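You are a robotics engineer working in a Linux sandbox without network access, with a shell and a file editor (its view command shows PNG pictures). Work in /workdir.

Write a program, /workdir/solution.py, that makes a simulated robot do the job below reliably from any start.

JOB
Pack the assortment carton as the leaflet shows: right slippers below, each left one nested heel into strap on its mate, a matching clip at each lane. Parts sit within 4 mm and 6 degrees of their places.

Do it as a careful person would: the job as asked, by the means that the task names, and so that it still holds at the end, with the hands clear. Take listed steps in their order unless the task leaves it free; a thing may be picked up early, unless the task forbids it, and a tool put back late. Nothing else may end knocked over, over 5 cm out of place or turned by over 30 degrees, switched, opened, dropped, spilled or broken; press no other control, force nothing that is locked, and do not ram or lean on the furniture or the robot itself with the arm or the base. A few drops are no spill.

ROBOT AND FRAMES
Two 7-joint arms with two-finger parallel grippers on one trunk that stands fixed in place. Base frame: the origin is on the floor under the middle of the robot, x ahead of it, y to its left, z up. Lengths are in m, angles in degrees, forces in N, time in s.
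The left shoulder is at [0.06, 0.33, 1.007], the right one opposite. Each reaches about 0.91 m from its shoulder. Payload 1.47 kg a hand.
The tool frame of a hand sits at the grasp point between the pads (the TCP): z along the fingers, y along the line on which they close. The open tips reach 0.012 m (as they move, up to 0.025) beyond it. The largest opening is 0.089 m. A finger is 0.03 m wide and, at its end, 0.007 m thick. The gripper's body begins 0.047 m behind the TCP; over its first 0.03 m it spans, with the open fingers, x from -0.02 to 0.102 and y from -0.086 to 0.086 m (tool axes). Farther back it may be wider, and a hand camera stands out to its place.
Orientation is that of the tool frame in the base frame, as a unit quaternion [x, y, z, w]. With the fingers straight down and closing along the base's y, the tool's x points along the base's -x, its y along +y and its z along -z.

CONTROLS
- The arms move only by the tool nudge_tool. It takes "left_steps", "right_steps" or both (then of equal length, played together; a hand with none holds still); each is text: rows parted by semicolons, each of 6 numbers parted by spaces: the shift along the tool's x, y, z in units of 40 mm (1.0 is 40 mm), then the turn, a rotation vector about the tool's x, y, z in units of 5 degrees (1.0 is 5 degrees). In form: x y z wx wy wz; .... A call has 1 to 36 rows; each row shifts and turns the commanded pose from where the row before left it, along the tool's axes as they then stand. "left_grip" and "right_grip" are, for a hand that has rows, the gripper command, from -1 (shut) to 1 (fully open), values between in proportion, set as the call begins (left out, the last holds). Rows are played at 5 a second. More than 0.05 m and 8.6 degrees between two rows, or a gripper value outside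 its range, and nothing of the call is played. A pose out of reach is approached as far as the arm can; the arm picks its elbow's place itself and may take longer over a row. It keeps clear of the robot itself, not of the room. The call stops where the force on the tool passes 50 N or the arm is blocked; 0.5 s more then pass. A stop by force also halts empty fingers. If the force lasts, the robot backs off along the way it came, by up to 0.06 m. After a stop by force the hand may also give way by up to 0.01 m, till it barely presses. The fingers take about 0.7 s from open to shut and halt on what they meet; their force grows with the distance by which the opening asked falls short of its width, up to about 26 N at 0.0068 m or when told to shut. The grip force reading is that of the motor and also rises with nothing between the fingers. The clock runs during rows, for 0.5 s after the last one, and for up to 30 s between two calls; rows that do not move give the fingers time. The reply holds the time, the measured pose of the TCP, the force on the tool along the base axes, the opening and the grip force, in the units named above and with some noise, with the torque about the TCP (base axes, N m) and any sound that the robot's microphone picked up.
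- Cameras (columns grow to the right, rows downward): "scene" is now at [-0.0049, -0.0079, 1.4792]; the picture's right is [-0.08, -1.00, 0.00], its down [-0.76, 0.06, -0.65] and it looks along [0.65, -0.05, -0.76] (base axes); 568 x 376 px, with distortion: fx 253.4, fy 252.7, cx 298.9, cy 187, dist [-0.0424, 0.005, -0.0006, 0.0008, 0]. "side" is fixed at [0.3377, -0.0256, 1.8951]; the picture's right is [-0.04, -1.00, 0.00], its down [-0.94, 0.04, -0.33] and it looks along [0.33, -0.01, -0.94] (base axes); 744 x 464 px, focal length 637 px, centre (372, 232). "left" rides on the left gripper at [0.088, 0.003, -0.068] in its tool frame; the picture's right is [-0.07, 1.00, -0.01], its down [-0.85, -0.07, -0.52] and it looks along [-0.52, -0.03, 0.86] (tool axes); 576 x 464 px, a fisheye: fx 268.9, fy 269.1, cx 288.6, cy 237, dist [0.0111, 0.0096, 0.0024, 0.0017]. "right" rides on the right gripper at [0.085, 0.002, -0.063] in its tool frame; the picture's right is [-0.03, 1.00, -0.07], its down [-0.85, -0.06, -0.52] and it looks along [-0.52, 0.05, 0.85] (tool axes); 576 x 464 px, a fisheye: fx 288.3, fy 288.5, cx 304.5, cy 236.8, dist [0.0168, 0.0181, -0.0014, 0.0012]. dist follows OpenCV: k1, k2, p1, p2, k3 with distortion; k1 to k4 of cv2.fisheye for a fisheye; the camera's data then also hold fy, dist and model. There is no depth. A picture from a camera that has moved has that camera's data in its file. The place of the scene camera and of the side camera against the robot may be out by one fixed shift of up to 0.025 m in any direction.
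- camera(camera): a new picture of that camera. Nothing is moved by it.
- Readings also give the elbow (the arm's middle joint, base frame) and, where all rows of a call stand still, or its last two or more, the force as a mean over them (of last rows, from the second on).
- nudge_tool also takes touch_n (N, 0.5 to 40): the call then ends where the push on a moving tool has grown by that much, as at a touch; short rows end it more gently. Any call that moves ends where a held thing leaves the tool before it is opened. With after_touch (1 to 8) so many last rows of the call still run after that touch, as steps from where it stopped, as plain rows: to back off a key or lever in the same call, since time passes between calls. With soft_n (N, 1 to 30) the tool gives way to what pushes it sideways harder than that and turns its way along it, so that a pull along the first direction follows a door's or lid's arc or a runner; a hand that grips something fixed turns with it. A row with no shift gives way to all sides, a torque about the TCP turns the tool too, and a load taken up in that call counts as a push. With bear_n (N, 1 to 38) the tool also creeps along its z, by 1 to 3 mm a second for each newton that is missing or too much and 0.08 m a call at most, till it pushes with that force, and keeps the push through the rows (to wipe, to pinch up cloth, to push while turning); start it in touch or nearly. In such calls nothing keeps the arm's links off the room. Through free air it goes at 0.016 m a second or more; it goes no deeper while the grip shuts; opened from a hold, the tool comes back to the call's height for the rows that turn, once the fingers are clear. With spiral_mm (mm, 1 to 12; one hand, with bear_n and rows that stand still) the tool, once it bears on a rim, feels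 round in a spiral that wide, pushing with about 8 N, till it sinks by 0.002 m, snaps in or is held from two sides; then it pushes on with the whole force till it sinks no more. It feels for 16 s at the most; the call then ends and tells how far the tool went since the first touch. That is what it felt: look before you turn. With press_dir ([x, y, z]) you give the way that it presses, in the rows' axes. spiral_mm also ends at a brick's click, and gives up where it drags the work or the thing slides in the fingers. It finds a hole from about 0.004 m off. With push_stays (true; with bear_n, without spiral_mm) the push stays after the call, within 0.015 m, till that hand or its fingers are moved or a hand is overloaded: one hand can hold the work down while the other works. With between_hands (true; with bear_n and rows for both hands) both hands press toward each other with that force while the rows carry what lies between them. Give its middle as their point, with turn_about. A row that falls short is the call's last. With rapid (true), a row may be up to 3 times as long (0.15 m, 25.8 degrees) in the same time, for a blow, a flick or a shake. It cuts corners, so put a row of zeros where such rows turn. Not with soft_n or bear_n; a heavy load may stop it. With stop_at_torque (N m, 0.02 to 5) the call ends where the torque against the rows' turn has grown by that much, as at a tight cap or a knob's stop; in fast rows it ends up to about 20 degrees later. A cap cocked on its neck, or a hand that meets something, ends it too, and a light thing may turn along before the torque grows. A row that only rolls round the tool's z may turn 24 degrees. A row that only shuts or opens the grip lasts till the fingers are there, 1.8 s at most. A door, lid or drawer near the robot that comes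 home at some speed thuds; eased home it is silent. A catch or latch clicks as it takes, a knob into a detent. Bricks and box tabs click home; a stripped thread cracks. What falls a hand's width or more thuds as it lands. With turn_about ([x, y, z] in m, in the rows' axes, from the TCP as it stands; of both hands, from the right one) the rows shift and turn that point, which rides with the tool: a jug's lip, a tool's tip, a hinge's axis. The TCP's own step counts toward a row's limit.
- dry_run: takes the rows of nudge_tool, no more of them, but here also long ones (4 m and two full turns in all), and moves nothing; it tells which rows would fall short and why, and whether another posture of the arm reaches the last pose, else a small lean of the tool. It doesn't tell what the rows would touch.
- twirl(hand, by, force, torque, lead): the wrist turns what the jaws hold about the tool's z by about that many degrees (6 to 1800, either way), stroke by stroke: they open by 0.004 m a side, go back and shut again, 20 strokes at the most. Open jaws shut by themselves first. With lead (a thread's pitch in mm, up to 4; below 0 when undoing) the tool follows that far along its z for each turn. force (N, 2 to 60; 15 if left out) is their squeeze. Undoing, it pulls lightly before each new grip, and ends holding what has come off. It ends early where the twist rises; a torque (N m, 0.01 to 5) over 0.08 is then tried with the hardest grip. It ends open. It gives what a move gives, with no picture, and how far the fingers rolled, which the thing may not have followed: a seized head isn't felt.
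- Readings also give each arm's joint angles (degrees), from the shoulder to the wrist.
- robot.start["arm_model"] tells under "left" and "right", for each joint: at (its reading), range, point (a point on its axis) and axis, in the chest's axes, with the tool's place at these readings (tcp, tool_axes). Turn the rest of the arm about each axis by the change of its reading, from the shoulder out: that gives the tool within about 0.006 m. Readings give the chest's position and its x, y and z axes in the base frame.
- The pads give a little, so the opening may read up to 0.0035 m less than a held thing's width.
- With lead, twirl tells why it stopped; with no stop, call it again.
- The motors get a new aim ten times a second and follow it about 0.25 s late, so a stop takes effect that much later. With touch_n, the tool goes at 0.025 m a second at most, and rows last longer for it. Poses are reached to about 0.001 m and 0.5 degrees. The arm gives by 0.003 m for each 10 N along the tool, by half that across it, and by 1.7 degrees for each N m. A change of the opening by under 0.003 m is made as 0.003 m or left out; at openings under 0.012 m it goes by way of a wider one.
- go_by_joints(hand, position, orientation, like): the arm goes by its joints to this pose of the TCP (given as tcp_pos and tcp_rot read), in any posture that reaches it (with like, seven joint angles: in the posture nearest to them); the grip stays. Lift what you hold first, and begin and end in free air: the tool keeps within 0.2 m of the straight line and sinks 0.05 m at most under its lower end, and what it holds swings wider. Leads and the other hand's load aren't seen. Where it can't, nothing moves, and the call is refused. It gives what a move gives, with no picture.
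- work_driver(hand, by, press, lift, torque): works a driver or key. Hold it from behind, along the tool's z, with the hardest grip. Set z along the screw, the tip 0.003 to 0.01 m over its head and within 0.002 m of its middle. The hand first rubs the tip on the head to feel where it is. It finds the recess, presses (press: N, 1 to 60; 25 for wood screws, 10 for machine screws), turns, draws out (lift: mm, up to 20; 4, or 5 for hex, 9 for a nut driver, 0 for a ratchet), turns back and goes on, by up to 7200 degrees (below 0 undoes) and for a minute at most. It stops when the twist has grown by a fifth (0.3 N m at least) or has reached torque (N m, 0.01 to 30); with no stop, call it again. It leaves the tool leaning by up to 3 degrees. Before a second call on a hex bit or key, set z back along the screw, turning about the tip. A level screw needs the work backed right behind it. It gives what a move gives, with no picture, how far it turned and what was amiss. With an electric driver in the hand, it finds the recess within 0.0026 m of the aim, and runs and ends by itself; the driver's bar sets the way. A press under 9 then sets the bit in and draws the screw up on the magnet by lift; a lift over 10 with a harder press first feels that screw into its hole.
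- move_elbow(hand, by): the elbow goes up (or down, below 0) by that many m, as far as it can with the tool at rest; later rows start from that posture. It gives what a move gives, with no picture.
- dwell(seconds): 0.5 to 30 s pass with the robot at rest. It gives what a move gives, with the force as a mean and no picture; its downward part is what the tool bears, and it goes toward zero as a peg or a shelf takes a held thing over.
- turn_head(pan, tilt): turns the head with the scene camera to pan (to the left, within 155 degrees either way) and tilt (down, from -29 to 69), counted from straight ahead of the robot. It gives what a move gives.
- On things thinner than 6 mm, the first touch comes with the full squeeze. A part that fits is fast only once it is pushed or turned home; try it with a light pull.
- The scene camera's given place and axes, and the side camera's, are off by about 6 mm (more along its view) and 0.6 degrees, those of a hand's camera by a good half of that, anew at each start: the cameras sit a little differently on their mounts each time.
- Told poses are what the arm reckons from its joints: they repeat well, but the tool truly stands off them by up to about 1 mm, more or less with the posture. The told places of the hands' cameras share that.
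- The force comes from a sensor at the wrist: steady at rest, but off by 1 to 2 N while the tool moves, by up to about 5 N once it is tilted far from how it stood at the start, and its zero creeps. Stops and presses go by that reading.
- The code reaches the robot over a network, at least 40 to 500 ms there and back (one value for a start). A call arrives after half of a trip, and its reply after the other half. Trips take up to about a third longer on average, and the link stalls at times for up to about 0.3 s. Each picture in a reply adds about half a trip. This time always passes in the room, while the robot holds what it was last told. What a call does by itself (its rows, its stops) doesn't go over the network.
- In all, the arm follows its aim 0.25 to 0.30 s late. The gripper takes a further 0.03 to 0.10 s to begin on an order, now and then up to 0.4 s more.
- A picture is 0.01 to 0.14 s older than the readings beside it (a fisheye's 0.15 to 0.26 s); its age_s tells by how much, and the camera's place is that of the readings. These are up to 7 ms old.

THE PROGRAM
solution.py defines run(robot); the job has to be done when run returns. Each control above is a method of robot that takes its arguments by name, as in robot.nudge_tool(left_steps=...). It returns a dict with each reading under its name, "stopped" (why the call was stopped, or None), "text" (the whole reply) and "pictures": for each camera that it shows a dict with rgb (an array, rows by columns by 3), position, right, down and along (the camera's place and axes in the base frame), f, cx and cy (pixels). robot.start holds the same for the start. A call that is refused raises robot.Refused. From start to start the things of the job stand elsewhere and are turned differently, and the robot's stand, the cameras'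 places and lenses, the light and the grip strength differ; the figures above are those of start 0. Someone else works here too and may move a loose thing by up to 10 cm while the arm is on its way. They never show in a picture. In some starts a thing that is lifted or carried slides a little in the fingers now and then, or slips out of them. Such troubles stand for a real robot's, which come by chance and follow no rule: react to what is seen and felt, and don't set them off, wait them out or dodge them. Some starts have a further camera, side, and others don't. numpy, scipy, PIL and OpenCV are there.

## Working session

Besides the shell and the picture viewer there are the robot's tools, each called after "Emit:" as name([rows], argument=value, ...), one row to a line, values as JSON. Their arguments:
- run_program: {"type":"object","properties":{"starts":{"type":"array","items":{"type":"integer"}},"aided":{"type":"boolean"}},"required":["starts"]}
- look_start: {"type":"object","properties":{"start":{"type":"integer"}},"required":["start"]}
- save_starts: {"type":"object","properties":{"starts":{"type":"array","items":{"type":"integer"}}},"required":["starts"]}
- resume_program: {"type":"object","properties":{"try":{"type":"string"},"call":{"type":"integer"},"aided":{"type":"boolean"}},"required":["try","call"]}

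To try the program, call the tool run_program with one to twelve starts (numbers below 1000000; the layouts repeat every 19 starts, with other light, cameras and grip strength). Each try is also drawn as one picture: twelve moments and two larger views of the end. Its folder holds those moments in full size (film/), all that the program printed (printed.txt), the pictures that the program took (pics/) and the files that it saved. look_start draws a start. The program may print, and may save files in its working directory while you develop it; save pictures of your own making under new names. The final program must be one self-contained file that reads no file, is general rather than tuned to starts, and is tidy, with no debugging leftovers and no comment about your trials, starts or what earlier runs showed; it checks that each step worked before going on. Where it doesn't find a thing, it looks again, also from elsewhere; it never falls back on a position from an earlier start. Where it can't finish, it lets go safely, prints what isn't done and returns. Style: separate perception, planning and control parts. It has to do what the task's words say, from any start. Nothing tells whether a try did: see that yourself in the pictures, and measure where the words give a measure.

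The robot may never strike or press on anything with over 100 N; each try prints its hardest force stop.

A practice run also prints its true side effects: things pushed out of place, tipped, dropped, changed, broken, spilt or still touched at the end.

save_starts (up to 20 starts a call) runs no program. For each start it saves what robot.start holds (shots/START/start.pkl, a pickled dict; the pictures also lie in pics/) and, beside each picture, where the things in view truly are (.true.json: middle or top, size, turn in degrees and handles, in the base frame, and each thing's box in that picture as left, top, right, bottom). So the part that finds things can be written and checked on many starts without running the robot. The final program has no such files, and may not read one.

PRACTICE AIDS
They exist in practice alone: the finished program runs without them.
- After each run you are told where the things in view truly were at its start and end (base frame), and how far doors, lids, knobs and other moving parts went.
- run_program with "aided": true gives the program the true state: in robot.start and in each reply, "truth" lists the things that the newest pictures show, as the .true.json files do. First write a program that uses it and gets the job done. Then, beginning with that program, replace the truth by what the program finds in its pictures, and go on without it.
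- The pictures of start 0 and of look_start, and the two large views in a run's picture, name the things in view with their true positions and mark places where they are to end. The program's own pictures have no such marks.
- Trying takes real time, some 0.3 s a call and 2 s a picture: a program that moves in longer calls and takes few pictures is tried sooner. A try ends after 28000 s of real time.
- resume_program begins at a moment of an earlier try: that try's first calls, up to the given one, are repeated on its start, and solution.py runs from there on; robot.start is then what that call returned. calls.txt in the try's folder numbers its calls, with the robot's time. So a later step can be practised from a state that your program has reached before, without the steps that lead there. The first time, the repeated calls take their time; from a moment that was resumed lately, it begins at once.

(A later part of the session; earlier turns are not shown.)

```bash
cd /workdir; cat src/40_plan.py
```

```text
# ======================================================================================================
# Planning
# ======================================================================================================

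SLIPPER_OFFSET = 32.8  # from the carton's middle, along the lane
MOST_LEAN = 66  # of a hand, off the vertical
NEATLY, WELL_ENOUGH, AS_ASKED, ROUGHLY = (2.3, 3.5), (3.2, 5), (4, 6), (14, 14)  # tolerances: distance and angle


class Place:
    """Where a part belongs, in the carton's frame."""

    def __init__(self, name, shape, lane, point, yaw):
        self.name, self.shape, self.lane = name, shape, lane
        self.point, self.yaw = vec(*point), yaw

    def pose(self, bench, offset=(0, 0, 0), yaw=0):
        return bench.carton.pose @ Pose((self.point + offset) * bench.scale, yaw=self.yaw + yaw)

    def takes(self, part):
        return part.shape is self.shape and part.lane == self.lane

    def error(self, bench, part):
        """How far the part is from this place, and by what angle it is turned."""
        wanted = part.moved(self.pose(bench))
        angle = min(angle_of(wanted.pose.R.T @ part.pose.R @ turn(Z * yaw)) for yaw in (0, part.shape.period))
        return np.linalg.norm(part.middle - wanted.middle), angle

    def holds(self, bench, part, tolerance):
        return self.takes(part) and np.all(np.less(self.error(bench, part), tolerance))

    def filled(self, bench, tolerance):
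        return any(self.holds(bench, part, tolerance) for part in bench.parts)


def packing_list():
    """The leaflet's steps, in their order. Lanes count from the left."""
    end, wall = CARTON_SIZE[0] / 2 - WALL - END_PIECE_SIZE[1] / 2, (WALL - CARTON_SIZE[0]) / 2
    ends = [Place(f'{name} end piece', END_PIECE, None, (k * end, 0, FLOOR), -90 * k)
            for name, k in (('far', 1), ('near', -1))]
    dividers = [Place(f'{name} divider', DIVIDER, None, (0, k * LANE_PITCH, FLOOR), 0)
                for name, k in (('right', -1), ('middle', 0), ('left', 1))]
    rights, lefts, clips = [], [], []
    for lane in range(4):
        y, label = (1.5 - lane) * LANE_PITCH, f'of lane {lane + 1}'
        rights.append(Place(f'right slipper {label}', RIGHT_SLIPPER, lane, (SLIPPER_OFFSET, y, FLOOR), -90))
        lefts.append(Place(f'left slipper {label}', LEFT_SLIPPER, lane, (-SLIPPER_OFFSET, y, NEST), 90))
        clips.append(Place(f'clip {label}', CLIP, lane, (wall, y, CLIP_SEAT), 90))
    return ends + dividers + rights + lefts + clips


class Reach:
    """What one arm can reach."""

    def __init__(self, sign):
        self.shoulder = vec(60, 330 * sign, 1007)

    def azimuth(self, point):
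        return bearing(point - self.shoulder)

    def outward(self, point):
        return unit((point - self.shoulder) * (1, 1, 0))

    def slack(self, pose):
        """How much farther the arm could stretch with its TCP at this pose."""
        wrist = (pose((0, 0, -247)) - self.shoulder) @ pose.R
        return 649 - np.hypot(wrist[2], np.hypot(*wrist[:2]) - 76)

    def twist(self, pose):
        """How far the hand's camera side is turned from pointing away from the shoulder."""
        return wrap(heading_and_lean(pose.R)[0] - self.azimuth(pose.p))

    def posture(self, pose):
        """With the elbow up: how far the wrist would be from the shoulder, and how far it would be bent and rolled."""
        fingers, forearm = pose.R[:, 2], self.outward(pose.p)
        for _ in range(2):
            wrist = pose((0, 0, -247)) - 76 * unit(forearm - fingers * (forearm @ fingers)) - self.shoulder
            length, side = np.linalg.norm(wrist), toward(bearing(wrist) + 90)
            forearm = turn(side * (12.8 + arccos((351 ** 2 + length ** 2 - 298 ** 2) / (702 * length)))) @ unit(wrist)
        return length, 90 - arccos(fingers @ turn(side * 90) @ forearm), abs(bearing(forearm @ pose.R))

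    def cramped(self, pose):
        """Whether the arm would be folded too far, or the wrist straight or at its stop."""
        length, bend, roll = self.posture(pose)
        return length < 330 or bend < 5 or roll > 165

    def covers(self, pose, slack=6):
        return (self.slack(pose) > slack and pose.tilt > 180 - MOST_LEAN and abs(self.twist(pose)) < 142
                and not self.cramped(pose))

    def strain(self, pose):
        _, bend, roll = self.posture(pose)
        return (max(0, abs(self.twist(pose)) - 90) / 10 + max(0, 20 - self.slack(pose)) / 4
                + max(0, 25 - bend) * (roll > 120))

    def eased(self, pose):
        """The pose, leaning outward by a few degrees if the arm can't quite reach it."""
        for _ in range(12):
            if self.slack(pose) > 3:
                break
            pose = pose.turned(np.cross(self.outward(pose.p), Z) / 2)
        return pose

    def nearest(self, pose):
        """The pose, drawn toward the shoulder as far as is needed."""
        for _ in range(150):
            if self.slack(pose) > 4:
                break
            pose = pose.shifted(-2 * self.outward(pose.p))
        return pose


Grasp = collections.namedtuple('Grasp', 'local lean entry width shut cost')
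Grasp.__doc__ = """A way to hold a part: the hand's pose in the part's frame, and the openings at which the fingers
enter, touch and hold."""

Span = collections.namedtuple('Span', 'middle floor entry width shut')
STRAP_SPAN = Span(STRAP_MIDDLE, FOOTBED - 1, 62, 52, 40.5)  # from the strap's rear edge to its front edge
TOE_SPAN = Span(39, 1.5, 86, 76.5, 63)                      # from the strap's rear edge to the toe

SLIPPER_PINCHES = ((X, (0, 12, 9), 60, 50), (X, (0, -52, 9), 50, 40), (X, (0, 48, 9), 56, 46),
                   (Z, (0, -50, 8.5), 17, 9), (Z, (0, 18, 21), 42, 31))
PINCHES = {  # the line along which the fingers close, the point between them, where they touch and hold
    END_PIECE: [(Z, (along, 0, 23), 46, 0) for along in (0, -45, 45, -95, 95, -125, 125)],
    DIVIDER: [(Z, (along, 0, 28.5), 57, 0) for along in (0, -45, 45, -85, 85, -110, 110)],
    RIGHT_SLIPPER: SLIPPER_PINCHES,
    LEFT_SLIPPER: SLIPPER_PINCHES,
    CLIP: ((X, (0, 0, 20.5), 32, 0), (X, (0, 0, 6), 32, 0), (Y, (0, 0, 12.5), 10, 0), (Z, (0, 0, 12.5), 25, 0))}


def plate_grasps(part):
    """Across the thickness of an end piece, a divider or a clip, leaning along its length."""
    _, width, height = part.shape.size * part.scale
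    for heading, lean in itertools.product((0, 180), range(0, 31 if part.shape is END_PIECE else 51, 5)):
        rise = 15 * sin(lean)
        if part.shape is END_PIECE:
            options = [(along, height - depth, lean + abs(along) + 28 - depth)
                       for along in (0, -25, 25) for depth in (28, 23, 18)]
        elif part.shape is DIVIDER:
            options = [(along + 5, height - depth, abs(lean - 20) - along + 25 - depth)
                       for along in (0, -20, -40) for depth in (25, 20)]
        else:
            options = [(rise * 0.6 - back, max(height - depth, 4 + rise), lean + 2 * (15 - depth + back))
                       for depth in (15, 10) for back in (0, 8)]
        for along, level, cost in options:
            local = Pose(yaw=heading) @ at_tips(vec(along, 0, level), hand_rotation(0, (lean, 0)), width)
            yield Grasp(local, lean, max(width + 9, 15), width, 0, cost)


def lengthwise_grasp(part, span, heading, lean, pitch, skew=0, inset=11):
    """Along a slipper, leaning sideways.

    The strap is soft and slopes: it takes a moderate squeeze, by fingers that are pitched toward the heel.
    """
    middle, floor, entry, width, shut = vec(*span) * part.scale
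    slant = -1 if part.shape is RIGHT_SLIPPER else 1
    R = turn(Z * (slant + skew)) @ turn(-X * pitch) @ turn(Z * heading) @ hand_rotation(0, (lean, 0))
    tips = vec(inset * min(1, lean / 25) * cos(heading), middle - 0.15 * pitch,
               floor + 15 * sin(lean) + entry / 2 * abs(sin(pitch)))
    cost = lean + (13 - pitch) ** 2 / 4 + abs(skew) - inset + 11
    return Grasp(at_tips(tips, R, width - 4), lean, min(entry + 0.9 * abs(skew), WIDE), width, shut, cost)


def grasps_for(part, span=STRAP_SPAN, pitches=(13, 10, 7)):
    if part.shape in SLIPPERS:
        return [lengthwise_grasp(part, span, *way) for way in itertools.product((0, 180), range(0, 46, 5), pitches)]
    return list(plate_grasps(part))


def pinches_for(bench, part):
    """Grasps from all sides that are open to a hand, however the part lies."""
    play = 12 if part.shape in SLIPPERS else 8
    floor = bench.table + FLOOR * (bench.area_of(part) == 0) + min(1, part.shape.size.min() / 2 - 1.4)
    asides = (0, 7, -7, 11, -11, 13.5, -13.5) if part.shape is CLIP else (0,)
    for (axis, point, width, shut), angle, sign, aside in itertools.product(
            PINCHES[part.shape], range(0, 360, 15), (-1, 1), asides):
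        fingers = turn(axis * angle) @ np.roll(axis, 1)
        R = np.c_[np.cross(sign * axis, fingers), sign * axis, fingers]
        slopes, tips, width = part.pose.R[2] @ R, vec(*point) * part.scale + aside * R[:, 0], width * part.scale
        lean = arccos(-slopes[2])
        if lean < MOST_LEAN:
            room = (part.pose(tips)[2] - abs(slopes[:2]) @ (15, width / 2 + 10) - floor) / cos(lean)
            for depth in {min(room, most) for most in (8, 3) if room > -1}:
                local = at_tips(tips + depth * fingers, R, width)
                if hand_gap(part.pose @ local, width + play, part.boxes()) > 0:
                    cost = lean / 2 + abs(aside) + 2 * (8 - depth) + np.hypot(*point[:2]) / 5
                    yield Grasp(local, lean, width + play, width, shut * part.scale, cost)


@functools.lru_cache
def hand_balls(opening):
    """The middles and radii of balls that fill the hand, its camera and the wrist, in the tool's frame."""
    balls, others = [], [Box(Pose(), (32, -25, -110), (104, 25, -46)), Box(Pose(), (-42, -42, -240), (42, 42, -130))]
    for box in hand_boxes(Pose(), opening) + others:
        axes = [np.linspace(a, b, min(8, int((b - a) / 5) + 2)) for a, b in zip(box.low, box.high)]
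        middles = box.pose(list(itertools.product(*axes)))
        balls.append((middles, -box.distance(middles)))
    return [np.concatenate(part) for part in zip(*balls)]


def hand_gap(hand, opening, boxes, ceiling=np.inf):
    """The gap between the hand and the nearest of the boxes, all of which are well below the ceiling."""
    middles, radii = hand_balls(round(opening))
    middles = hand(middles)
    low = middles[:, 2] < ceiling
    return min([(box.distance(middles[low]) - radii[low]).min(initial=99) for box in boxes], default=99)


def clearance(bench, hand, opening, *but):
    """The gap between the hand and whatever is nearest, leaving out the things named."""
    near = [box for box in bench.boxes(*but) + bench.fixtures if box.distance(hand.p) < 220]
    table = Box(Pose(), (0, -2000, 0), (2000, 2000, bench.table))
    return min(hand_gap(hand, opening, [table, bench.leaflet]), hand_gap(hand, opening, near, bench.table + 125))


def clear_grasps(bench, part, grasps, least_gap=0):
    return [grasp for grasp in grasps if clearance(bench, part.pose @ grasp.local, grasp.entry, part) > least_gap]


def hand_cost(bench, arm, hand, opening, part):
    """How awkward it is for the arm to have its hand at this pose."""
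    gap = clearance(bench, hand, opening, part) if arm.reach.covers(hand) else -np.inf
    if gap < -3:
        return np.inf
    failures = sum(np.linalg.norm(pose.p - hand.p) < 4 and angle_of(pose.R.T @ hand.R) < 7 for pose in bench.blocked)
    return arm.reach.strain(hand) + 15 * max(0, 3 - gap) + 40 * max(0, -gap) + 40 * failures


Carry = collections.namedtuple('Carry', 'cost arm grasp goal onward', defaults=[None])


def best_carry(bench, arms, part, grasps, goals, lift=75, start=None, limit=np.inf):
    """The best way for an arm to take the part to one of the goals, or None.

    A goal is a cost and a pose in the carton's frame. The part is taken where it is, or else at `start`.
    """
    best, goals = None, sorted(goals, key=lambda goal: goal[0])
    for arm, grasp in sorted(itertools.product(arms, grasps), key=lambda way: way[1].cost):
        if not goals or grasp.cost + goals[0][0] >= limit:
            break
        taking = grasp.cost + hand_cost(bench, arm, (start or part.pose) @ grasp.local, grasp.entry, part)
        for cost, goal in goals:
            if taking + cost >= limit:
                break
            hand = bench.carton.pose @ goal @ grasp.local
            if arm.reach.covers(hand.shifted(Z * lift), 4):
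                total = taking + cost + hand_cost(bench, arm, hand, grasp.entry, part)
                if total < limit:
                    best, limit = Carry(total, arm, grasp, goal), total
    return best


def toe_up(pose, angle):
    """A slipper's pose, tipped about its heel."""
    return pose.turned(pose.R[:, 0] * angle, pose(-Y * 70))


def landings(place, scale):
    """The poses at which the hand may let go of the part for this place; the rest of the way it is pushed."""
    def pose(x, yaw=0):
        return Pose(vec(x, *place.point[1:]) * scale, yaw=place.yaw + yaw)
    if place.shape is END_PIECE:
        return [(abs(place.point[0] - x) / 5 + (abs(place.yaw + skew) > 90), pose(x, skew))
                for x in range(-55, 40, 15) for skew in (-25, 25)]
    if place.shape is RIGHT_SLIPPER:
        return [(cost + angle, toe_up(pose(x), angle)) for cost, x in ((0, -20), (2, -30), (6, -38))
                for angle in (0, 4, 8)]
    return [(0, pose(place.point[0], yaw)) for yaw in range(0, 360, place.shape.period)]


def seats(bench, part, place):
    """The goal for a part that is nearly in its place. A right slipper is only brought in line with it."""
    yaw = part.shape.period * round(wrap(part.pose.yaw - place.pose(bench).yaw) / part.shape.period)
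    along = min(0, (bench.local(part.pose.p) - place.point)[0]) * (part.shape is RIGHT_SLIPPER)
    return [(0, bench.carton.pose.inverse @ place.pose(bench, (along, 0, 0), yaw))]


def in_line(bench, part, place):
    """Whether the part stands on the carton's floor, turned as it should be and off its place only lengthwise."""
    _, aside, above = bench.local(part.pose.p) - place.point
    return abs(aside) < 12 and abs(above) < 4 and place.error(bench, part)[1] < 15


def wants_pull(bench, part, place):
    """Whether a right slipper is too far along its lane for a push to steer it into its place."""
    along, aside, _ = bench.local(part.pose.p) - place.point
    only_short = along < 0 and abs(aside) < 1.5 and place.error(bench, part)[1] < 3
    return part.shape is RIGHT_SLIPPER and in_line(bench, part, place) and along > -25 and not only_short


def wants_push(bench, part, place):
    """Whether a push along the carton is what the part needs."""
    steerable = abs(bench.local(part.pose.p) - place.point)[1] < 6.5 and place.error(bench, part)[1] < 8.5
    return in_line(bench, part, place) and (part.shape is END_PIECE or part.shape is RIGHT_SLIPPER and steerable)


def sole_gap(bench, part, pose, others):
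    """The gap between a slipper's sole at this pose and the other things."""
    rim = pose(part.shape.plan[0][::3] * (1, 1, 0.2) * bench.scale)
    sole = np.concatenate([rim * (1 - t) + rim.mean(0) * t for t in (0, 0.4, 0.8)])
    return min([box.distance(sole).min() for other in others if other is not part for box in other.boxes()], default=99)


def resting_places(bench, part):
    """Where a slipper can wait for another grip: across the tops of two dividers."""
    goals, slippers = [], [other for other in bench.parts if other.shape in SLIPPERS and not bench.area_of(other)]
    for x, side, yaw, skew in itertools.product((-60, -25, 5, 25), (-1, 1), (0, 180), (0, -20, 20)):
        centre = vec(x, side * LANE_PITCH / 2, FLOOR + DIVIDER_SIZE[2]) * bench.scale
        goal = Pose(centre, yaw=yaw + skew) @ Pose(-6 * Y)
        if sole_gap(bench, part, bench.carton.pose @ goal, slippers) > 5:
            goals.append((abs(skew) / 2 + (x + 60) / 20, goal))
    return goals


def direct_carry(bench, arms, part, place, start=None):
    """Only a nearly upright hand has room to lay a slipper into its lane."""
    grasps = [grasp for grasp in grasps_for(part) if grasp.lean <= 15 or part.shape not in SLIPPERS]
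    limit = 50 if part.shape in SLIPPERS else np.inf
    return best_carry(bench, arms, part, grasps, landings(place, bench.scale), start=start, limit=limit)


def staging_carry(bench, arms, part, place):
    """Lays a slipper where it can be taken anew for a direct carry."""
    rests = []
    for cost, goal in resting_places(bench, part):
        onward = direct_carry(bench, arms, part, place, bench.carton.pose @ goal)
        if onward:
            rests.append((cost + 2 * onward.cost, goal))
    by_strap = [grasp._replace(cost=1.5 * grasp.cost) for grasp in grasps_for(part)]
    return best_carry(bench, arms, part, grasps_for(part, TOE_SPAN) + by_strap, rests)


def free_spots(bench, part):
    """A few spots on the table that have room round them and lie well within reach, each with its cost."""
    spots = np.array([spot + by for spot in bench.spots for by in around(25)])
    room = np.min([box.distance(spots + Z * 8) for box in bench.boxes(part) + bench.fixtures], axis=0)
    costs = np.maximum(0, 100 - room) / 2 + abs(bench.local(spots)[:, 0] + 40) / 5
    for _ in range(4):
        best = np.argmin(costs)
        yield costs[best], spots[best]
        costs = costs + 1000 * (np.linalg.norm(spots - spots[best], axis=1) < 60)


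def righting_carry(bench, arms, part, least_gap):
    """Takes a part that lies awkwardly to a free spot, and leaves it as nearly upright as the grasp allows."""
    tips = [(150, 90 * X)]
    if part.shape in SLIPPERS:
        tips = [(25, 20 * X), (60, 40 * X), (110, 60 * X), (30, 25 * Y), (70, 50 * Y), (200, 90 * Y)]
    tips = [(0, np.eye(3)), (300, part.pose.R)] + [(cost, turn(sign * tip)) for cost, tip in tips for sign in (-1, 1)]
    goals, boxes = [], bench.boxes(part) + bench.fixtures
    for (spot_cost, spot), yaw, (cost, tip) in itertools.product(free_spots(bench, part), range(0, 360, 30), tips):
        tipped = part.moved(Pose(R=turn(Z * yaw) @ tip))
        laid = part.moved(tipped.pose.shifted(spot - np.r_[tipped.middle[:2], tipped.lowest]))
        if min(box.distance(laid.spine).min() for box in boxes) > np.median(part.shape.size) / 2 + 8:
            top_away = 40 * laid.pose.R[0, 2] * (part.shape is CLIP)
            unchanged = max(0, 90 - angle_of(laid.pose.R.T @ part.pose.R)) * (cost >= 150)
            goals.append((spot_cost + cost + top_away + unchanged, bench.carton.pose.inverse @ laid.pose))
    grasps = [*pinches_for(bench, part), *grasps_for(part), *grasps_for(part, TOE_SPAN) * (part.shape in SLIPPERS)]
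    return best_carry(bench, arms, part, clear_grasps(bench, part, grasps, least_gap), goals, 60)


def press_points(part):
    """Points on top of the part by which it can be drawn along."""
    if part.shape in SLIPPERS and part.pose.tilt < 30:
        return [part.at(0, y, FOOTBED) for y in (-50, -18, 62)] + [part.at(*STRAP[1][3])]
    plumbs = part.spine[np.s_[30:31] if part.shape is CLIP else np.s_[::15], None] + np.outer(range(40, -1, -1), Z)
    return [plumb[np.argmin(np.maximum(0, np.min([box.distance(plumb) for box in part.boxes()], axis=0)))]
            for plumb in plumbs]


def presses_for(part):
    """Ways to set a corner of the shut fingers on the part, best low down."""
    for point, heading, lean in itertools.product(press_points(part), range(-90, 91, 15), (0, 20, 35, 45, 55, 62)):
        R = turn(Z * heading) @ hand_rotation(0, (lean, 0))
        hand = at_tips(point + Z + R[:, 0] * 15 * (lean > 0), R, 0)
        cost = lean / 2 + abs(heading) / 10 + (point[2] - part.lowest) + np.linalg.norm(point - part.middle) / 10
        yield Grasp(part.pose.inverse @ hand, lean, 0, 0, 0, cost)


def awkwardness(bench, arms, part, grasps, pose):
    """The mean cost of the first few grasps that would be open with the part at this pose."""
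    costs = (grasp.cost + hand_cost(bench, arm, pose @ grasp.local, grasp.entry, part)
             for grasp in grasps for arm in arms)
    return np.mean([*itertools.islice((cost for cost in costs if cost < 120), 4), 300, 300, 300, 300][:4])


def raking_carry(bench, arms, part, grasps):
    """Shut fingers press on a part that is hemmed in or far off, and draw it to where these grasps are open."""
    boxes, grasps, goals = bench.boxes(part) + bench.fixtures, sorted(grasps, key=lambda grasp: grasp.cost), []
    half = np.median(part.shape.size) / 2

    def gaps(thing):
        return np.minimum([box.distance(thing.spine).min() for box in boxes], half)
    for length, way, swing in itertools.product((15, 35, 60, 90), range(0, 360, 30), (0, -25, 25)):
        stages = [part.moved(part.pose.turned(Z * swing * share, part.middle).shifted(length * share * toward(way)))
                  for share in (0.25, 0.5, 0.75, 1)]
        crowding, end = np.max(gaps(part) - np.min([gaps(stage) for stage in stages], axis=0)), stages[-1]
        if crowding < 20 and (not bench.area_of(part) or bench.on_table(end.middle)):
            room = min(box.distance(end.spine).min() for box in bench.boxes(part)) - half
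            cost = (awkwardness(bench, arms, part, grasps, end.pose) * (1.4 - min(room, 30) / 75) + 4 * crowding
                    + abs(swing) + length / 10 + abs(bench.local(end.middle)[0] + 20) / 3)
            goals.append((cost, bench.carton.pose.inverse @ end.pose))
    return best_carry(bench, arms, part, list(presses_for(part)), goals, 0)


def hands_apart(*grasps):
    """Whether two hands can hold a part at once with these grasps."""
    return all(hand_gap(a.local, a.entry, hand_boxes(b.local, b.entry)) > 18 for a, b in itertools.permutations(grasps))


def handover_carry(bench, arms, part, place):
    """One hand takes a lying plate by its edges and holds out its top to the other, which takes it by its faces."""
    best, pinches = None, clear_grasps(bench, part, pinches_for(bench, part))
    for (giver, taker), out, yaw, roll in itertools.product(itertools.permutations(arms), (0, 50), range(0, 360, 15),
                                                            (-45, 45)):
        pose = Pose((620 + out, out * giver.sign, bench.table + 130), turn(Z * yaw) @ turn(X * roll))
        onward = pose.R[1, 2] * taker.sign > 0.45 and direct_carry(bench, [taker], part, place, pose)
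        if onward:
            grasps = [grasp for grasp in pinches if hands_apart(grasp, onward.grasp)]
            carry = best_carry(bench, [giver], part, grasps, [(onward.cost, bench.carton.pose.inverse @ pose)], 0,
                               limit=best.cost if best else np.inf)
            best = carry._replace(onward=onward) if carry else best
    return best
```

```bash
cd /workdir; cat src/60_arm.py; sed -n 1,300p src/70_job.py
```

```text
# ======================================================================================================
# Control
# ======================================================================================================


class Arm:
    """One arm with its gripper and its camera."""

    def __init__(self, robot, side):
        self.robot, self.side = robot, side
        self.sign = 1 if side == 'left' else -1
        self.reach = Reach(self.sign)
        self.rest = Pose((560, 520 * self.sign, 990), hand_rotation(20 * self.sign))
        self.mount_error, self.cast = Pose(), np.zeros(2)
        self.load = self.held = self.grasp = self.taken_at = None  # `held` is the load's pose in the hand's frame
        self.wait(0.5)
        self.mount = self.pose.inverse @ self._picture().told

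    def _call(self, control, **arguments):
        """Works one of the robot's controls and takes its readings. Returns why it stopped short, or None."""
        try:
            reply = control(**arguments)
        except self.robot.Refused as refusal:
            raise Trouble(f'the robot refused a move: {refusal}') from refusal

        def reading(name):
            return np.array(reply[f'{self.side}_{name}'], float)
        self.pose = Pose(1000 * reading('tcp_pos'), Rotation.from_quat(reading('tcp_rot')).as_matrix())
        self.opening, self.squeeze = 1000 * float(reading('grip_width')), float(reading('grasp_force'))
        self.joints = reading('joint angles')
        self.force = reading('contact_force'); heard(self, reply)  #dev
        return reply['stopped'] or ('it fell short' if 'out of reach' in reply['text'] else None)

    def _picture(self):
        return View(self.robot.camera(camera=self.side)['pictures'][self.side], self.pose, self.opening)

    def wait(self, seconds):
        self._call(self.robot.dwell, seconds=seconds)

    def look(self):
        view = self._picture()
        view.hand, view.cast = view.told @ self.mount.inverse, self.cast
        keep(self, view)  #dev
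        return view.corrected(self.mount_error)

    @property
    def wound_up(self):
        return abs(self.joints[2]) > 50 or abs(self.joints[4]) > 80 or self.joints[5] < 0

    def viewpoint(self, target, distance, heading, lean):
        """The pose that aims the camera at the target; the hand leans out or in as far as the reach demands."""
        for extra in sorted(range(-39, 40, 3), key=abs):
            R = hand_rotation(heading, vec(*lean) + extra * self.reach.outward(target)[:2])
            pose = Pose(target - R @ self.mount((0, -0.1 * distance, distance)), R)
            if self.reach.slack(pose) > 15 and not self.reach.cramped(pose):
                break
        return self.reach.nearest(pose)

    def _path(self, poses, step, swing):
        """Poses along straight lines. The camera side never swings through the wrist's dead zone at the back."""
        path = []
        for start, end in zip((self.pose,) + poses, poses):
            h0, h1 = (self.reach.azimuth(pose.p) + self.reach.twist(pose) for pose in (start, end))
            l0, l1 = (heading_and_lean(pose.R)[1] for pose in (start, end))
            count = int(np.ceil(max(np.linalg.norm(end.p - start.p) / step,
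                                    (abs(h1 - h0) + np.linalg.norm(l1 - l0)) / swing, 1)))
            path += [Pose(start.p + t * (end.p - start.p), hand_rotation(h0 + t * (h1 - h0), l0 + t * (l1 - l0)))
                     for t in np.arange(1, count + 1) / count]
        return path

    def _play(self, path, grip=None, **options):
        """Plays the path. Returns why the robot stopped short, or None."""
        if grip is not None:
            options[f'{self.side}_grip'] = float(np.clip(2 * grip / WIDE - 1, -1, 1))
        while path:
            rows, start = [], self.pose
            for before, after in zip([start] + path, path[:36]):
                change = before.inverse @ after
                spin = Rotation.from_matrix(change.R).as_rotvec(degrees=True)
                rows.append(' '.join('%.5f' % value for value in np.r_[change.p / 40, spin / 5]))
            stopped = self._call(self.robot.nudge_tool, **{f'{self.side}_steps': '; '.join(rows)}, **options)
            slid = stopped and 'left the tool' in stopped
            if slid or self.load and not self.holds(self.grasp):
                self.wait(0.5)
            if self.load:
                self.load.pose = (self.pose if slid or self.holds(self.grasp) else start) @ self.held
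                if not self.holds(self.grasp):
                    self.load = None
                    raise Trouble('the part has slipped out of the fingers')
            if not stopped:
                path = path[36:]
            elif slid:
                gaps = [np.linalg.norm(pose.p - self.pose.p) + 3 * angle_of(pose.R.T @ self.pose.R) for pose in path]
                ahead = min(np.argmin(gaps[:36]) + 1, len(path) - 1)
                path = self._path((path[ahead],), 25, 7) + path[ahead + 1:]
            else:
                return stopped
        return None

    def go(self, *poses, step=35, swing=7, settle=0, grip=None):
        """Moves through free air."""
        path = self._path(poses, step, swing)
        stopped = self._play(path + path[-1:] * settle, grip)
        if stopped or np.linalg.norm(self.pose.p - poses[-1].p) > (4 if settle else 6): note('MISS', stopped, poses[-1].inverse(self.pose.p), self.joints.round())  #dev
        if stopped:
            raise Trouble(f'the {self.side} hand did not get where it was sent')

    def feel(self, pose, force, step=4):
        """Moves toward the pose until the hand meets this force twice at one spot. Returns how far it stayed short."""
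        short = np.inf
        for _ in range(4):
            stopped = self._play(self._path((pose,), step, 3), touch_n=force)
            before, short = short, np.linalg.norm(pose.p - self.pose.p)
            if not stopped or before - short < 1.5:
                break
        if stopped or _ or short > 1.8: note('  felt', pose.inverse(self.pose.p), rv(pose.R.T @ self.pose.R), _, bool(stopped))  #dev
        return short

    def wipe(self, pose, force):
        """Moves toward the pose while it bears down with this force."""
        self._play([self.pose] * 3 + self._path((pose,), 4, 2), bear_n=force, press_dir=(-self.pose.R[2]).tolist(),
                   touch_n=force + 12)

    def grip(self, opening):
        """Opens or shuts the fingers until they are there or squeeze something."""
        for _ in range(3):
            self._play([self.pose] * 5, opening)
            if abs(self.opening - opening) < 3.5 or self.opening > opening and self.squeeze > 5:
                break

    def holds(self, grasp):
        return 0.4 * grasp.width < self.opening < grasp.width + 3 and self.squeeze > 1.2

    def fly(self, pose, height, grip=None):
        """Goes to the pose, crossing the table no lower than the height, or higher if the load hangs far down."""
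        way = [pose]
        if self.load:
            droop = max(step.p[2] - self.load.moved(step @ self.held).lowest
                        for step in [self.pose] + self._path((pose,), 100, 10))
            height += max(0, droop - 65)
        if np.linalg.norm((pose.p - self.pose.p)[:2]) > 12 or angle_of(pose.R.T @ self.pose.R) > 8:
            way = [self.reach.nearest(end.shifted(Z * (height - end.p[2])))
                   for end in (self.pose, pose) if end.p[2] < height - 1] + way
        self.go(*way, step=25 if self.load else 40, settle=3, grip=grip)

    def unwind(self, pose):
        """Goes to the pose in a plain posture, with the wrist far from its limits."""
        self._call(self.robot.go_by_joints, hand=self.side, position=(pose.p / 1000).tolist(),
                   orientation=Rotation.from_matrix(pose.R).as_quat().tolist(),
                   like=[20 * self.sign, 15, 0, 100, 0, 65, 0])
        self.wait(0.5)
        note('unwound', pose.inverse(self.pose.p), self.joints.round())  #dev


class Packer:
    """Does the job, one part after the other, looking before and after each move."""

    def __init__(self, robot):
        self.arms = [Arm(robot, 'right'), Arm(robot, 'left')]
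        self.places = packing_list()
        self.bench = None
        self.tries, self.mishaps, self.touch_ups = (collections.Counter() for _ in range(3))
        self.due = []  # the places of the steps that have been begun

    # ---- getting about

    @property
    def cruise(self):
        """A height of the TCP at which an upright load clears the carton."""
        return self.bench.table + 155 if self.bench else 930

    def fly(self, arm, pose, grip=None):
        for other in self.arms:
            if other is not arm and not other.load:
                self.park(other)
        arm.fly(pose, self.cruise, grip)

    def park(self, arm):
        if np.linalg.norm(arm.pose.p - arm.rest.p) > 20:
            arm.fly(arm.rest, self.cruise)

    def rise(self, arm, by, **options):
        arm.go(arm.reach.nearest(arm.pose.shifted(Z * by)), **options)

    def nearest_arm(self, point):
        return min(self.arms, key=lambda arm: np.linalg.norm(point - arm.reach.shoulder))

    # ---- looking

    def look_at(self, arm, target, distance, heading, lean):
        """Looks from the distance, or from farther off if the hand needs the room."""
        for farther in range(0, 150, 15):
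            pose = arm.viewpoint(target, distance + farther, heading, lean)
            if not (self.bench and self.bench.leaflet) or clearance(self.bench, pose, WIDE) > 25:
                break
        self.fly(arm, pose, WIDE)
        return arm.look()

    def look_round(self, target, distance, sides, slant):
        """Views of the target from these bearings, each slanting off the vertical."""
        arm, views = self.nearest_arm(target), []
        azimuth = arm.reach.azimuth(target)
        for side in sorted(wrap(vec(*sides) - azimuth)):
            heading = azimuth + np.clip(side, -90, 90)
            lean = 31 * toward(heading) - slant * toward(azimuth + side)
            views.append(self.look_at(arm, target, distance, heading, lean[:2]))
        return views

    def circle(self, arm, target):
        """Views of the target with the hand turned and leaning in many ways."""
        return [self.look_at(arm, target, distance, heading - 15 * arm.sign, (ahead, aside * arm.sign))
                for heading, ahead, aside, distance in ((80, 15, 0, 290), (40, 25, -20, 260), (0, 50, 0, 280),
                                                        (0, 31, 0, 320), (-40, 25, 15, 260), (-80, 15, 0, 290))]

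    def calibrate(self):
        """Finds the carton, and by it how each hand's camera sits on its mount and how it tints the pictures."""
        aims, found = [vec(700, y, 800) for y in (-30, 120, -180)], []
        for arm in self.arms:
            for aim in aims:
                views = self.circle(arm, aim)
                carton, mount_error = find_carton(views)
                note('found', carton.pose.p, '%.2f %.4f %.2f' % (carton.pose.yaw, carton.scale, carton.match))  #dev
                if carton.match > 0.55:
                    break
            else:
                raise Trouble('the carton was not found')
            found.append((carton, [view.corrected(mount_error) for view in views]))
            aims.insert(0, carton.at(0, 0, CARTON_SIZE[2]))
        *point, yaw, scale = np.mean([np.r_[carton.pose.p, carton.pose.yaw, carton.scale] for carton, _ in found], 0)
        self.bench = Bench(Thing(CARTON, Pose(point, yaw=yaw), scale))
        for arm, (_, views) in zip(self.arms, found):
            carton, views = fit(self.bench.carton, views, MOUNT_ONLY, reaches=(3, 2, 2))
            arm.mount_error = views[0].told.inverse @ views[0].pose
            arm.cast = np.median(tints_of(carton, views, carton.boxes()), 0)

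    def read_leaflet(self):
        views = []
        for arm, y, distance in itertools.product(self.arms, (-100, 50, -220), (290, 350)):
            target = self.bench.carton.at(225, y + distance - 320, 85)
            views.append(self.look_at(arm, target, distance, 0, (55, 0)))
            if self.bench.take_leaflet(views):
                return
        raise Trouble('the leaflet could not be read')

    def survey(self, area, attempt=0):
        """Finds the parts on one side of the carton. Each further attempt looks from elsewhere."""
        arm, middle = self.arms[area > 0], self.bench.carton.pose.p
        dx, dy = ((0, 0), (-50, 50), (50, -40), (0, 110))[attempt % 4]
        views = [self.look_at(arm, middle + (x + dx, area * (y + dy), 0), 310, 0, (lean, 0))
                 for x, y, lean in ((90, 260, 31), (90, 420, 31), (-80, 420, 22), (-80, 260, 22))]
        low, high = sorted((middle[1] + area * 120, middle[1] + area * 620))
        self.bench.take_stock(views, area, (middle[0] - 240, low), (middle[0] + 320, high))
        note('survey', area, *['\n    %s %.2f %s %s' % (name(p), p.match, p.pose.p.round(), versus(p, *views)) for p in self.bench.parts if self.bench.area_of(p) == area])  #dev

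    def foot_down(self, divider):
        """A lying divider, with its foot on the side where close looks at its ends show the corners cut off."""
        arm, evidence = self.nearest_arm(divider.middle), 0
        for end in (-1, 1):
            target = divider.at(end * (DIVIDER_SIZE[0] / 2 - 10), 0, DIVIDER_SIZE[2] / 2)
            evidence += chamfer_evidence(divider, self.look_at(arm, target, 85, 0, (31, 0)), self.bench.boxes())
        return divider.rolled_over(X) if evidence < 0 else divider

    def search(self, guess, bearing_offset):
        """Looks for a missing part round the guessed place, then closely at what resembles it. Returns it, or None."""
        bench = self.bench
        guess = guess.moved(guess.pose.shifted(Z * min(0, bench.table + 66 - guess.middle[2])))
        views = self.look_round(np.r_[guess.middle[:2], bench.table + 20], 290, vec(0, 120, 240) + bearing_offset, 20)
        bench.review(guess, views)
        for likely in distinct(bench.candidates(guess, views, 190), 3, 50, 180):
            sides = likely.pose.yaw + vec(0, 90, 180, 270)
            closer = self.look_round(likely.middle, 150 + 0.3 * guess.shape.size.max(), sides, 30)
            for thing in distinct(bench.candidates(likely, closer, 90), 3):
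                if part := bench.confirmed(thing, closer):
                    return self.foot_down(part) if part.shape is DIVIDER and part.pose.tilt > 50 else part
        return None

    def recover(self, part, attempt):
        """Searches for a missing part where it was last known to be, and from there on over the whole table."""
        grid = [part.moved(Pose(self.bench.carton.at(x, y, 0))) for x in (-95, 95) for y in range(-475, 476, 190)]
        grid.sort(key=lambda guess: np.linalg.norm(guess.middle - part.middle))
        found = next(filter(None, (self.search(guess, 40 * attempt) for guess in [part] + grid)), None)
        self.bench.missing.remove(part)
        self.bench.parts += [found] if found else []
        return found

    def look_into_carton(self, arm, x, y, aside=0):
        views = [self.look_at(arm, self.bench.carton.at(x, y, 40), distance, self.bench.carton.pose.yaw, lean)
                 for distance, lean in ((220, (11, aside * arm.sign)), (235, (37, -aside * arm.sign)))]
        self.bench.track_carton(views, 3)
        return views

    def follow(self, part, views, radius=3):
        if not self.bench.track(part, views, radius):
            raise Trouble('the part is not where it should be')

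    # ---- taking and letting go

    def take(self, arm, part, grasp):
        """Closes the fingers on the part, after a last look at it."""
        def before_part(by):
            hand = part.pose @ grasp.local
            return arm.reach.nearest(hand.shifted(way_out(hand) * by))
        for _ in range(3):
            expected = part.pose.p
            self.fly(arm, before_part(110), WIDE)
            self.follow(part, [arm.look()])
            if np.linalg.norm(part.pose.p - expected) < 8:
                break
        hand = part.pose @ grasp.local
        if arm.reach.slack(hand) < 2:
            raise Trouble('the part is out of reach')
        arm.go(before_part(65), grip=grasp.entry, settle=3)
        if arm.feel(hand, 4) > 3.5:
            self.bench.blocked.append(hand)
            raise Trouble('the fingers met something on their way down')
        if grasp.shut:
            arm.grip(grasp.width)
        arm.grip(grasp.shut)
        note('grip', 'w%.1f/%.0f' % (arm.opening, arm.squeeze), arm.joints.round(), 'twist %.0f slack %.0f' % (arm.reach.twist(hand), arm.reach.slack(hand)))  #dev
        if not arm.holds(grasp):
            self.bench.blocked.append(hand)
            arm.grip(grasp.entry)
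            raise Trouble('the fingers did not find the part')
        lag = arm.pose.inverse(hand.p) * (1, 0, 1)
        arm.load, arm.held, arm.grasp, arm.taken_at = part, grasp.local.inverse.shifted(lag), grasp, hand

    def check_load(self, arm):
        """Looks at the carton below the load and, if the load is a slipper, at how it has sagged or slid."""
        view, load = arm.look(), arm.load
        load.pose = view.hand @ arm.held
        note('load', name(load), 'w%.1f/%.0f' % (arm.opening, arm.squeeze), 'assumed', versus(load, view), 'own t%.0f' % load.pose.tilt)  #dev
        if load.shape in SLIPPERS:
            found = fit_held(load, view, arm.grasp.width)
            note(' seen m%.2f' % found.match, (found.middle - load.middle) @ load.pose.R, rv(load.pose.R.T @ found.pose.R), versus(found, view), 'own t%.0f' % found.pose.tilt)  #dev
            if found.match > SEEN:
                load.pose, arm.held = found.pose, view.hand.inverse @ found.pose
        self.bench.track_carton([view])

    def hover(self, arm, goal, height):
        """Lifts the load and brings it over its goal, with its origin at this height above the table."""
        self.rise(arm, 70, step=12)
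        hand = self.bench.carton.pose @ goal.shifted(Z * (height - goal.p[2])) @ arm.held.inverse
        self.fly(arm, arm.reach.nearest(hand))
        self.check_load(arm)

    def bring(self, arm, pose, force, step=4):
        """Feels the load's way to the pose. Returns how far it stayed short."""
        return arm.feel(arm.reach.eased(pose @ arm.held.inverse), force, step)

    def release(self, arm, pose, opening=None):
        """Lets go of the load, which should then rest at the pose."""
        arm.load.pose, arm.load = pose, None
        if arm.grasp.shut:
            arm.grip(arm.grasp.width - 3)
        arm.grip(opening or arm.grasp.entry)

    def withdraw(self, arm, by=65):
        """Takes the open fingers up and off a part, along their pads."""
        arm.go(arm.reach.nearest(arm.pose.shifted(way_out(arm.pose) * by)), step=12)

    def lower(self, arm, pose):
        """Lowers the load until it is at the pose or rests on something not far above it."""
        self.bring(arm, pose.shifted(Z * (arm.load.pose.p[2] - pose.p[2] - 8)), 4)
        if self.bring(arm, pose, 4) > (10 if arm.load.shape in SLIPPERS else 35):
            raise Trouble('the part met something on its way down')

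    def put_back(self, arm):
        """Returns the load to where it was taken."""
        if arm.wound_up and arm.load.lowest > self.bench.table + CARTON_SIZE[2]:
            arm.unwind(arm.reach.nearest(Pose(arm.pose.p + Z * 130, hand_rotation(0))))
        self.fly(arm, arm.reach.nearest(arm.taken_at.shifted(Z * 75)))
        arm.feel(arm.taken_at, 5)
        self.release(arm, arm.taken_at @ arm.grasp.local.inverse)
        self.withdraw(arm)

    def shift(self, arm, place, goal):
        """Slides the load a little way over what it rests on, or presses it home."""
        pose, soft = self.bench.carton.pose @ goal, arm.load.shape in SLIPPERS
        self.bring(arm, pose.shifted(Z * (2 if soft else 0)), 6 if soft else 25, 3)
        self.bring(arm, pose.shifted(Z * (1 if soft else -6)), 4 if soft else 35, 2)
        self.release(arm, pose)
        self.withdraw(arm)

    def lay_aside(self, arm, place, goal):
        """Lays the load on the table. As it may topple there, it has to be found anew."""
        part, pose = arm.load, self.bench.carton.pose @ goal
        self.hover(arm, goal, goal.p[2] + 60)
        self.bring(arm, pose, 3)
        self.release(arm, pose)
        self.withdraw(arm)
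        self.bench.mislay(part)

    def rake(self, arm, part, press, goal):
        """Draws the part along under the shut fingers. As it may lag or swing, it has to be found anew."""
        self.fly(arm, arm.reach.nearest((part.pose @ press.local).shifted(Z * 110)), WIDE)
        self.follow(part, [arm.look()])
        hand = part.pose @ press.local
        arm.go(arm.reach.nearest(hand.shifted(Z * 65)), grip=0, settle=3)
        if arm.feel(hand.shifted(-Z * 12), 3) < 20:
            arm.wipe((self.bench.carton.pose @ goal @ press.local).shifted(arm.pose.p - hand.p), 4)
        else:
            self.bench.blocked.append(hand)
        self.rise(arm, 70)
        self.bench.mislay(part)

    def unnest(self, arm, place, goal):
        """Draws a left slipper out from under its mate's strap and lays it aside."""
        self.bring(arm, arm.load.pose @ Pose((0, 14, 2)), 4)
        self.lay_aside(arm, place, goal)

    def hand_over(self, arm, goal, onward):
        """Holds the load out, and lets go of it once the other hand has it."""
        self.hover(arm, goal, goal.p[2])
        self.take(onward.arm, arm.load, onward.grasp)
        onward.arm.taken_at = self.bench.carton.pose @ onward.goal @ onward.grasp.local
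        self.release(arm, arm.load.pose)
        self.withdraw(arm)
        self.park(arm)

    # ---- the leaflet's steps

    def put_end_piece(self, arm, place, goal):
        """It is as long as the carton is wide, so it goes in askew and is turned square in a loose grip."""
        bench = self.bench
        self.hover(arm, goal, 90)
        self.lower(arm, bench.carton.pose @ goal)
        square = bench.carton.pose @ Pose(goal.p, yaw=place.yaw)
        self.release(arm, square, arm.opening + 4.5)
        arm.feel(square @ arm.grasp.local, 8)
        arm.grip(0)
        arm.grip(arm.grasp.entry)
        self.withdraw(arm)

    def pull_end_piece(self, arm, part, place):
        """Pulls it to the near wall between open fingers, low down so that it stays upright."""
        bench, frame = self.bench, self.bench.carton.pose
        floor, half = FLOOR * bench.scale, END_PIECE_SIZE[1] * bench.scale / 2

        def pulling(x):
            return frame @ at_tips(vec(x + half + 15, 0, floor + 3), hand_rotation(0), 70)
        start = pulling(frame.inverse(part.pose.p)[0] + 8)
        self.fly(arm, arm.reach.nearest(start.shifted(Z * 85)), 70)
        if arm.feel(start, 4) < 4:
            arm.feel(pulling(place.point[0] * bench.scale - 3), 5)
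            part.pose = place.pose(bench)
        arm.go(arm.pose.shifted(frame.R @ X * 8))
        self.rise(arm, 80)

    def push_end_piece(self, arm, part, place):
        """Pushes it to the far wall, low down: most of the way between open fingers, the rest with shut ones."""
        bench, frame = self.bench, self.bench.carton.pose
        floor, half = FLOOR * bench.scale, END_PIECE_SIZE[1] * bench.scale / 2
```

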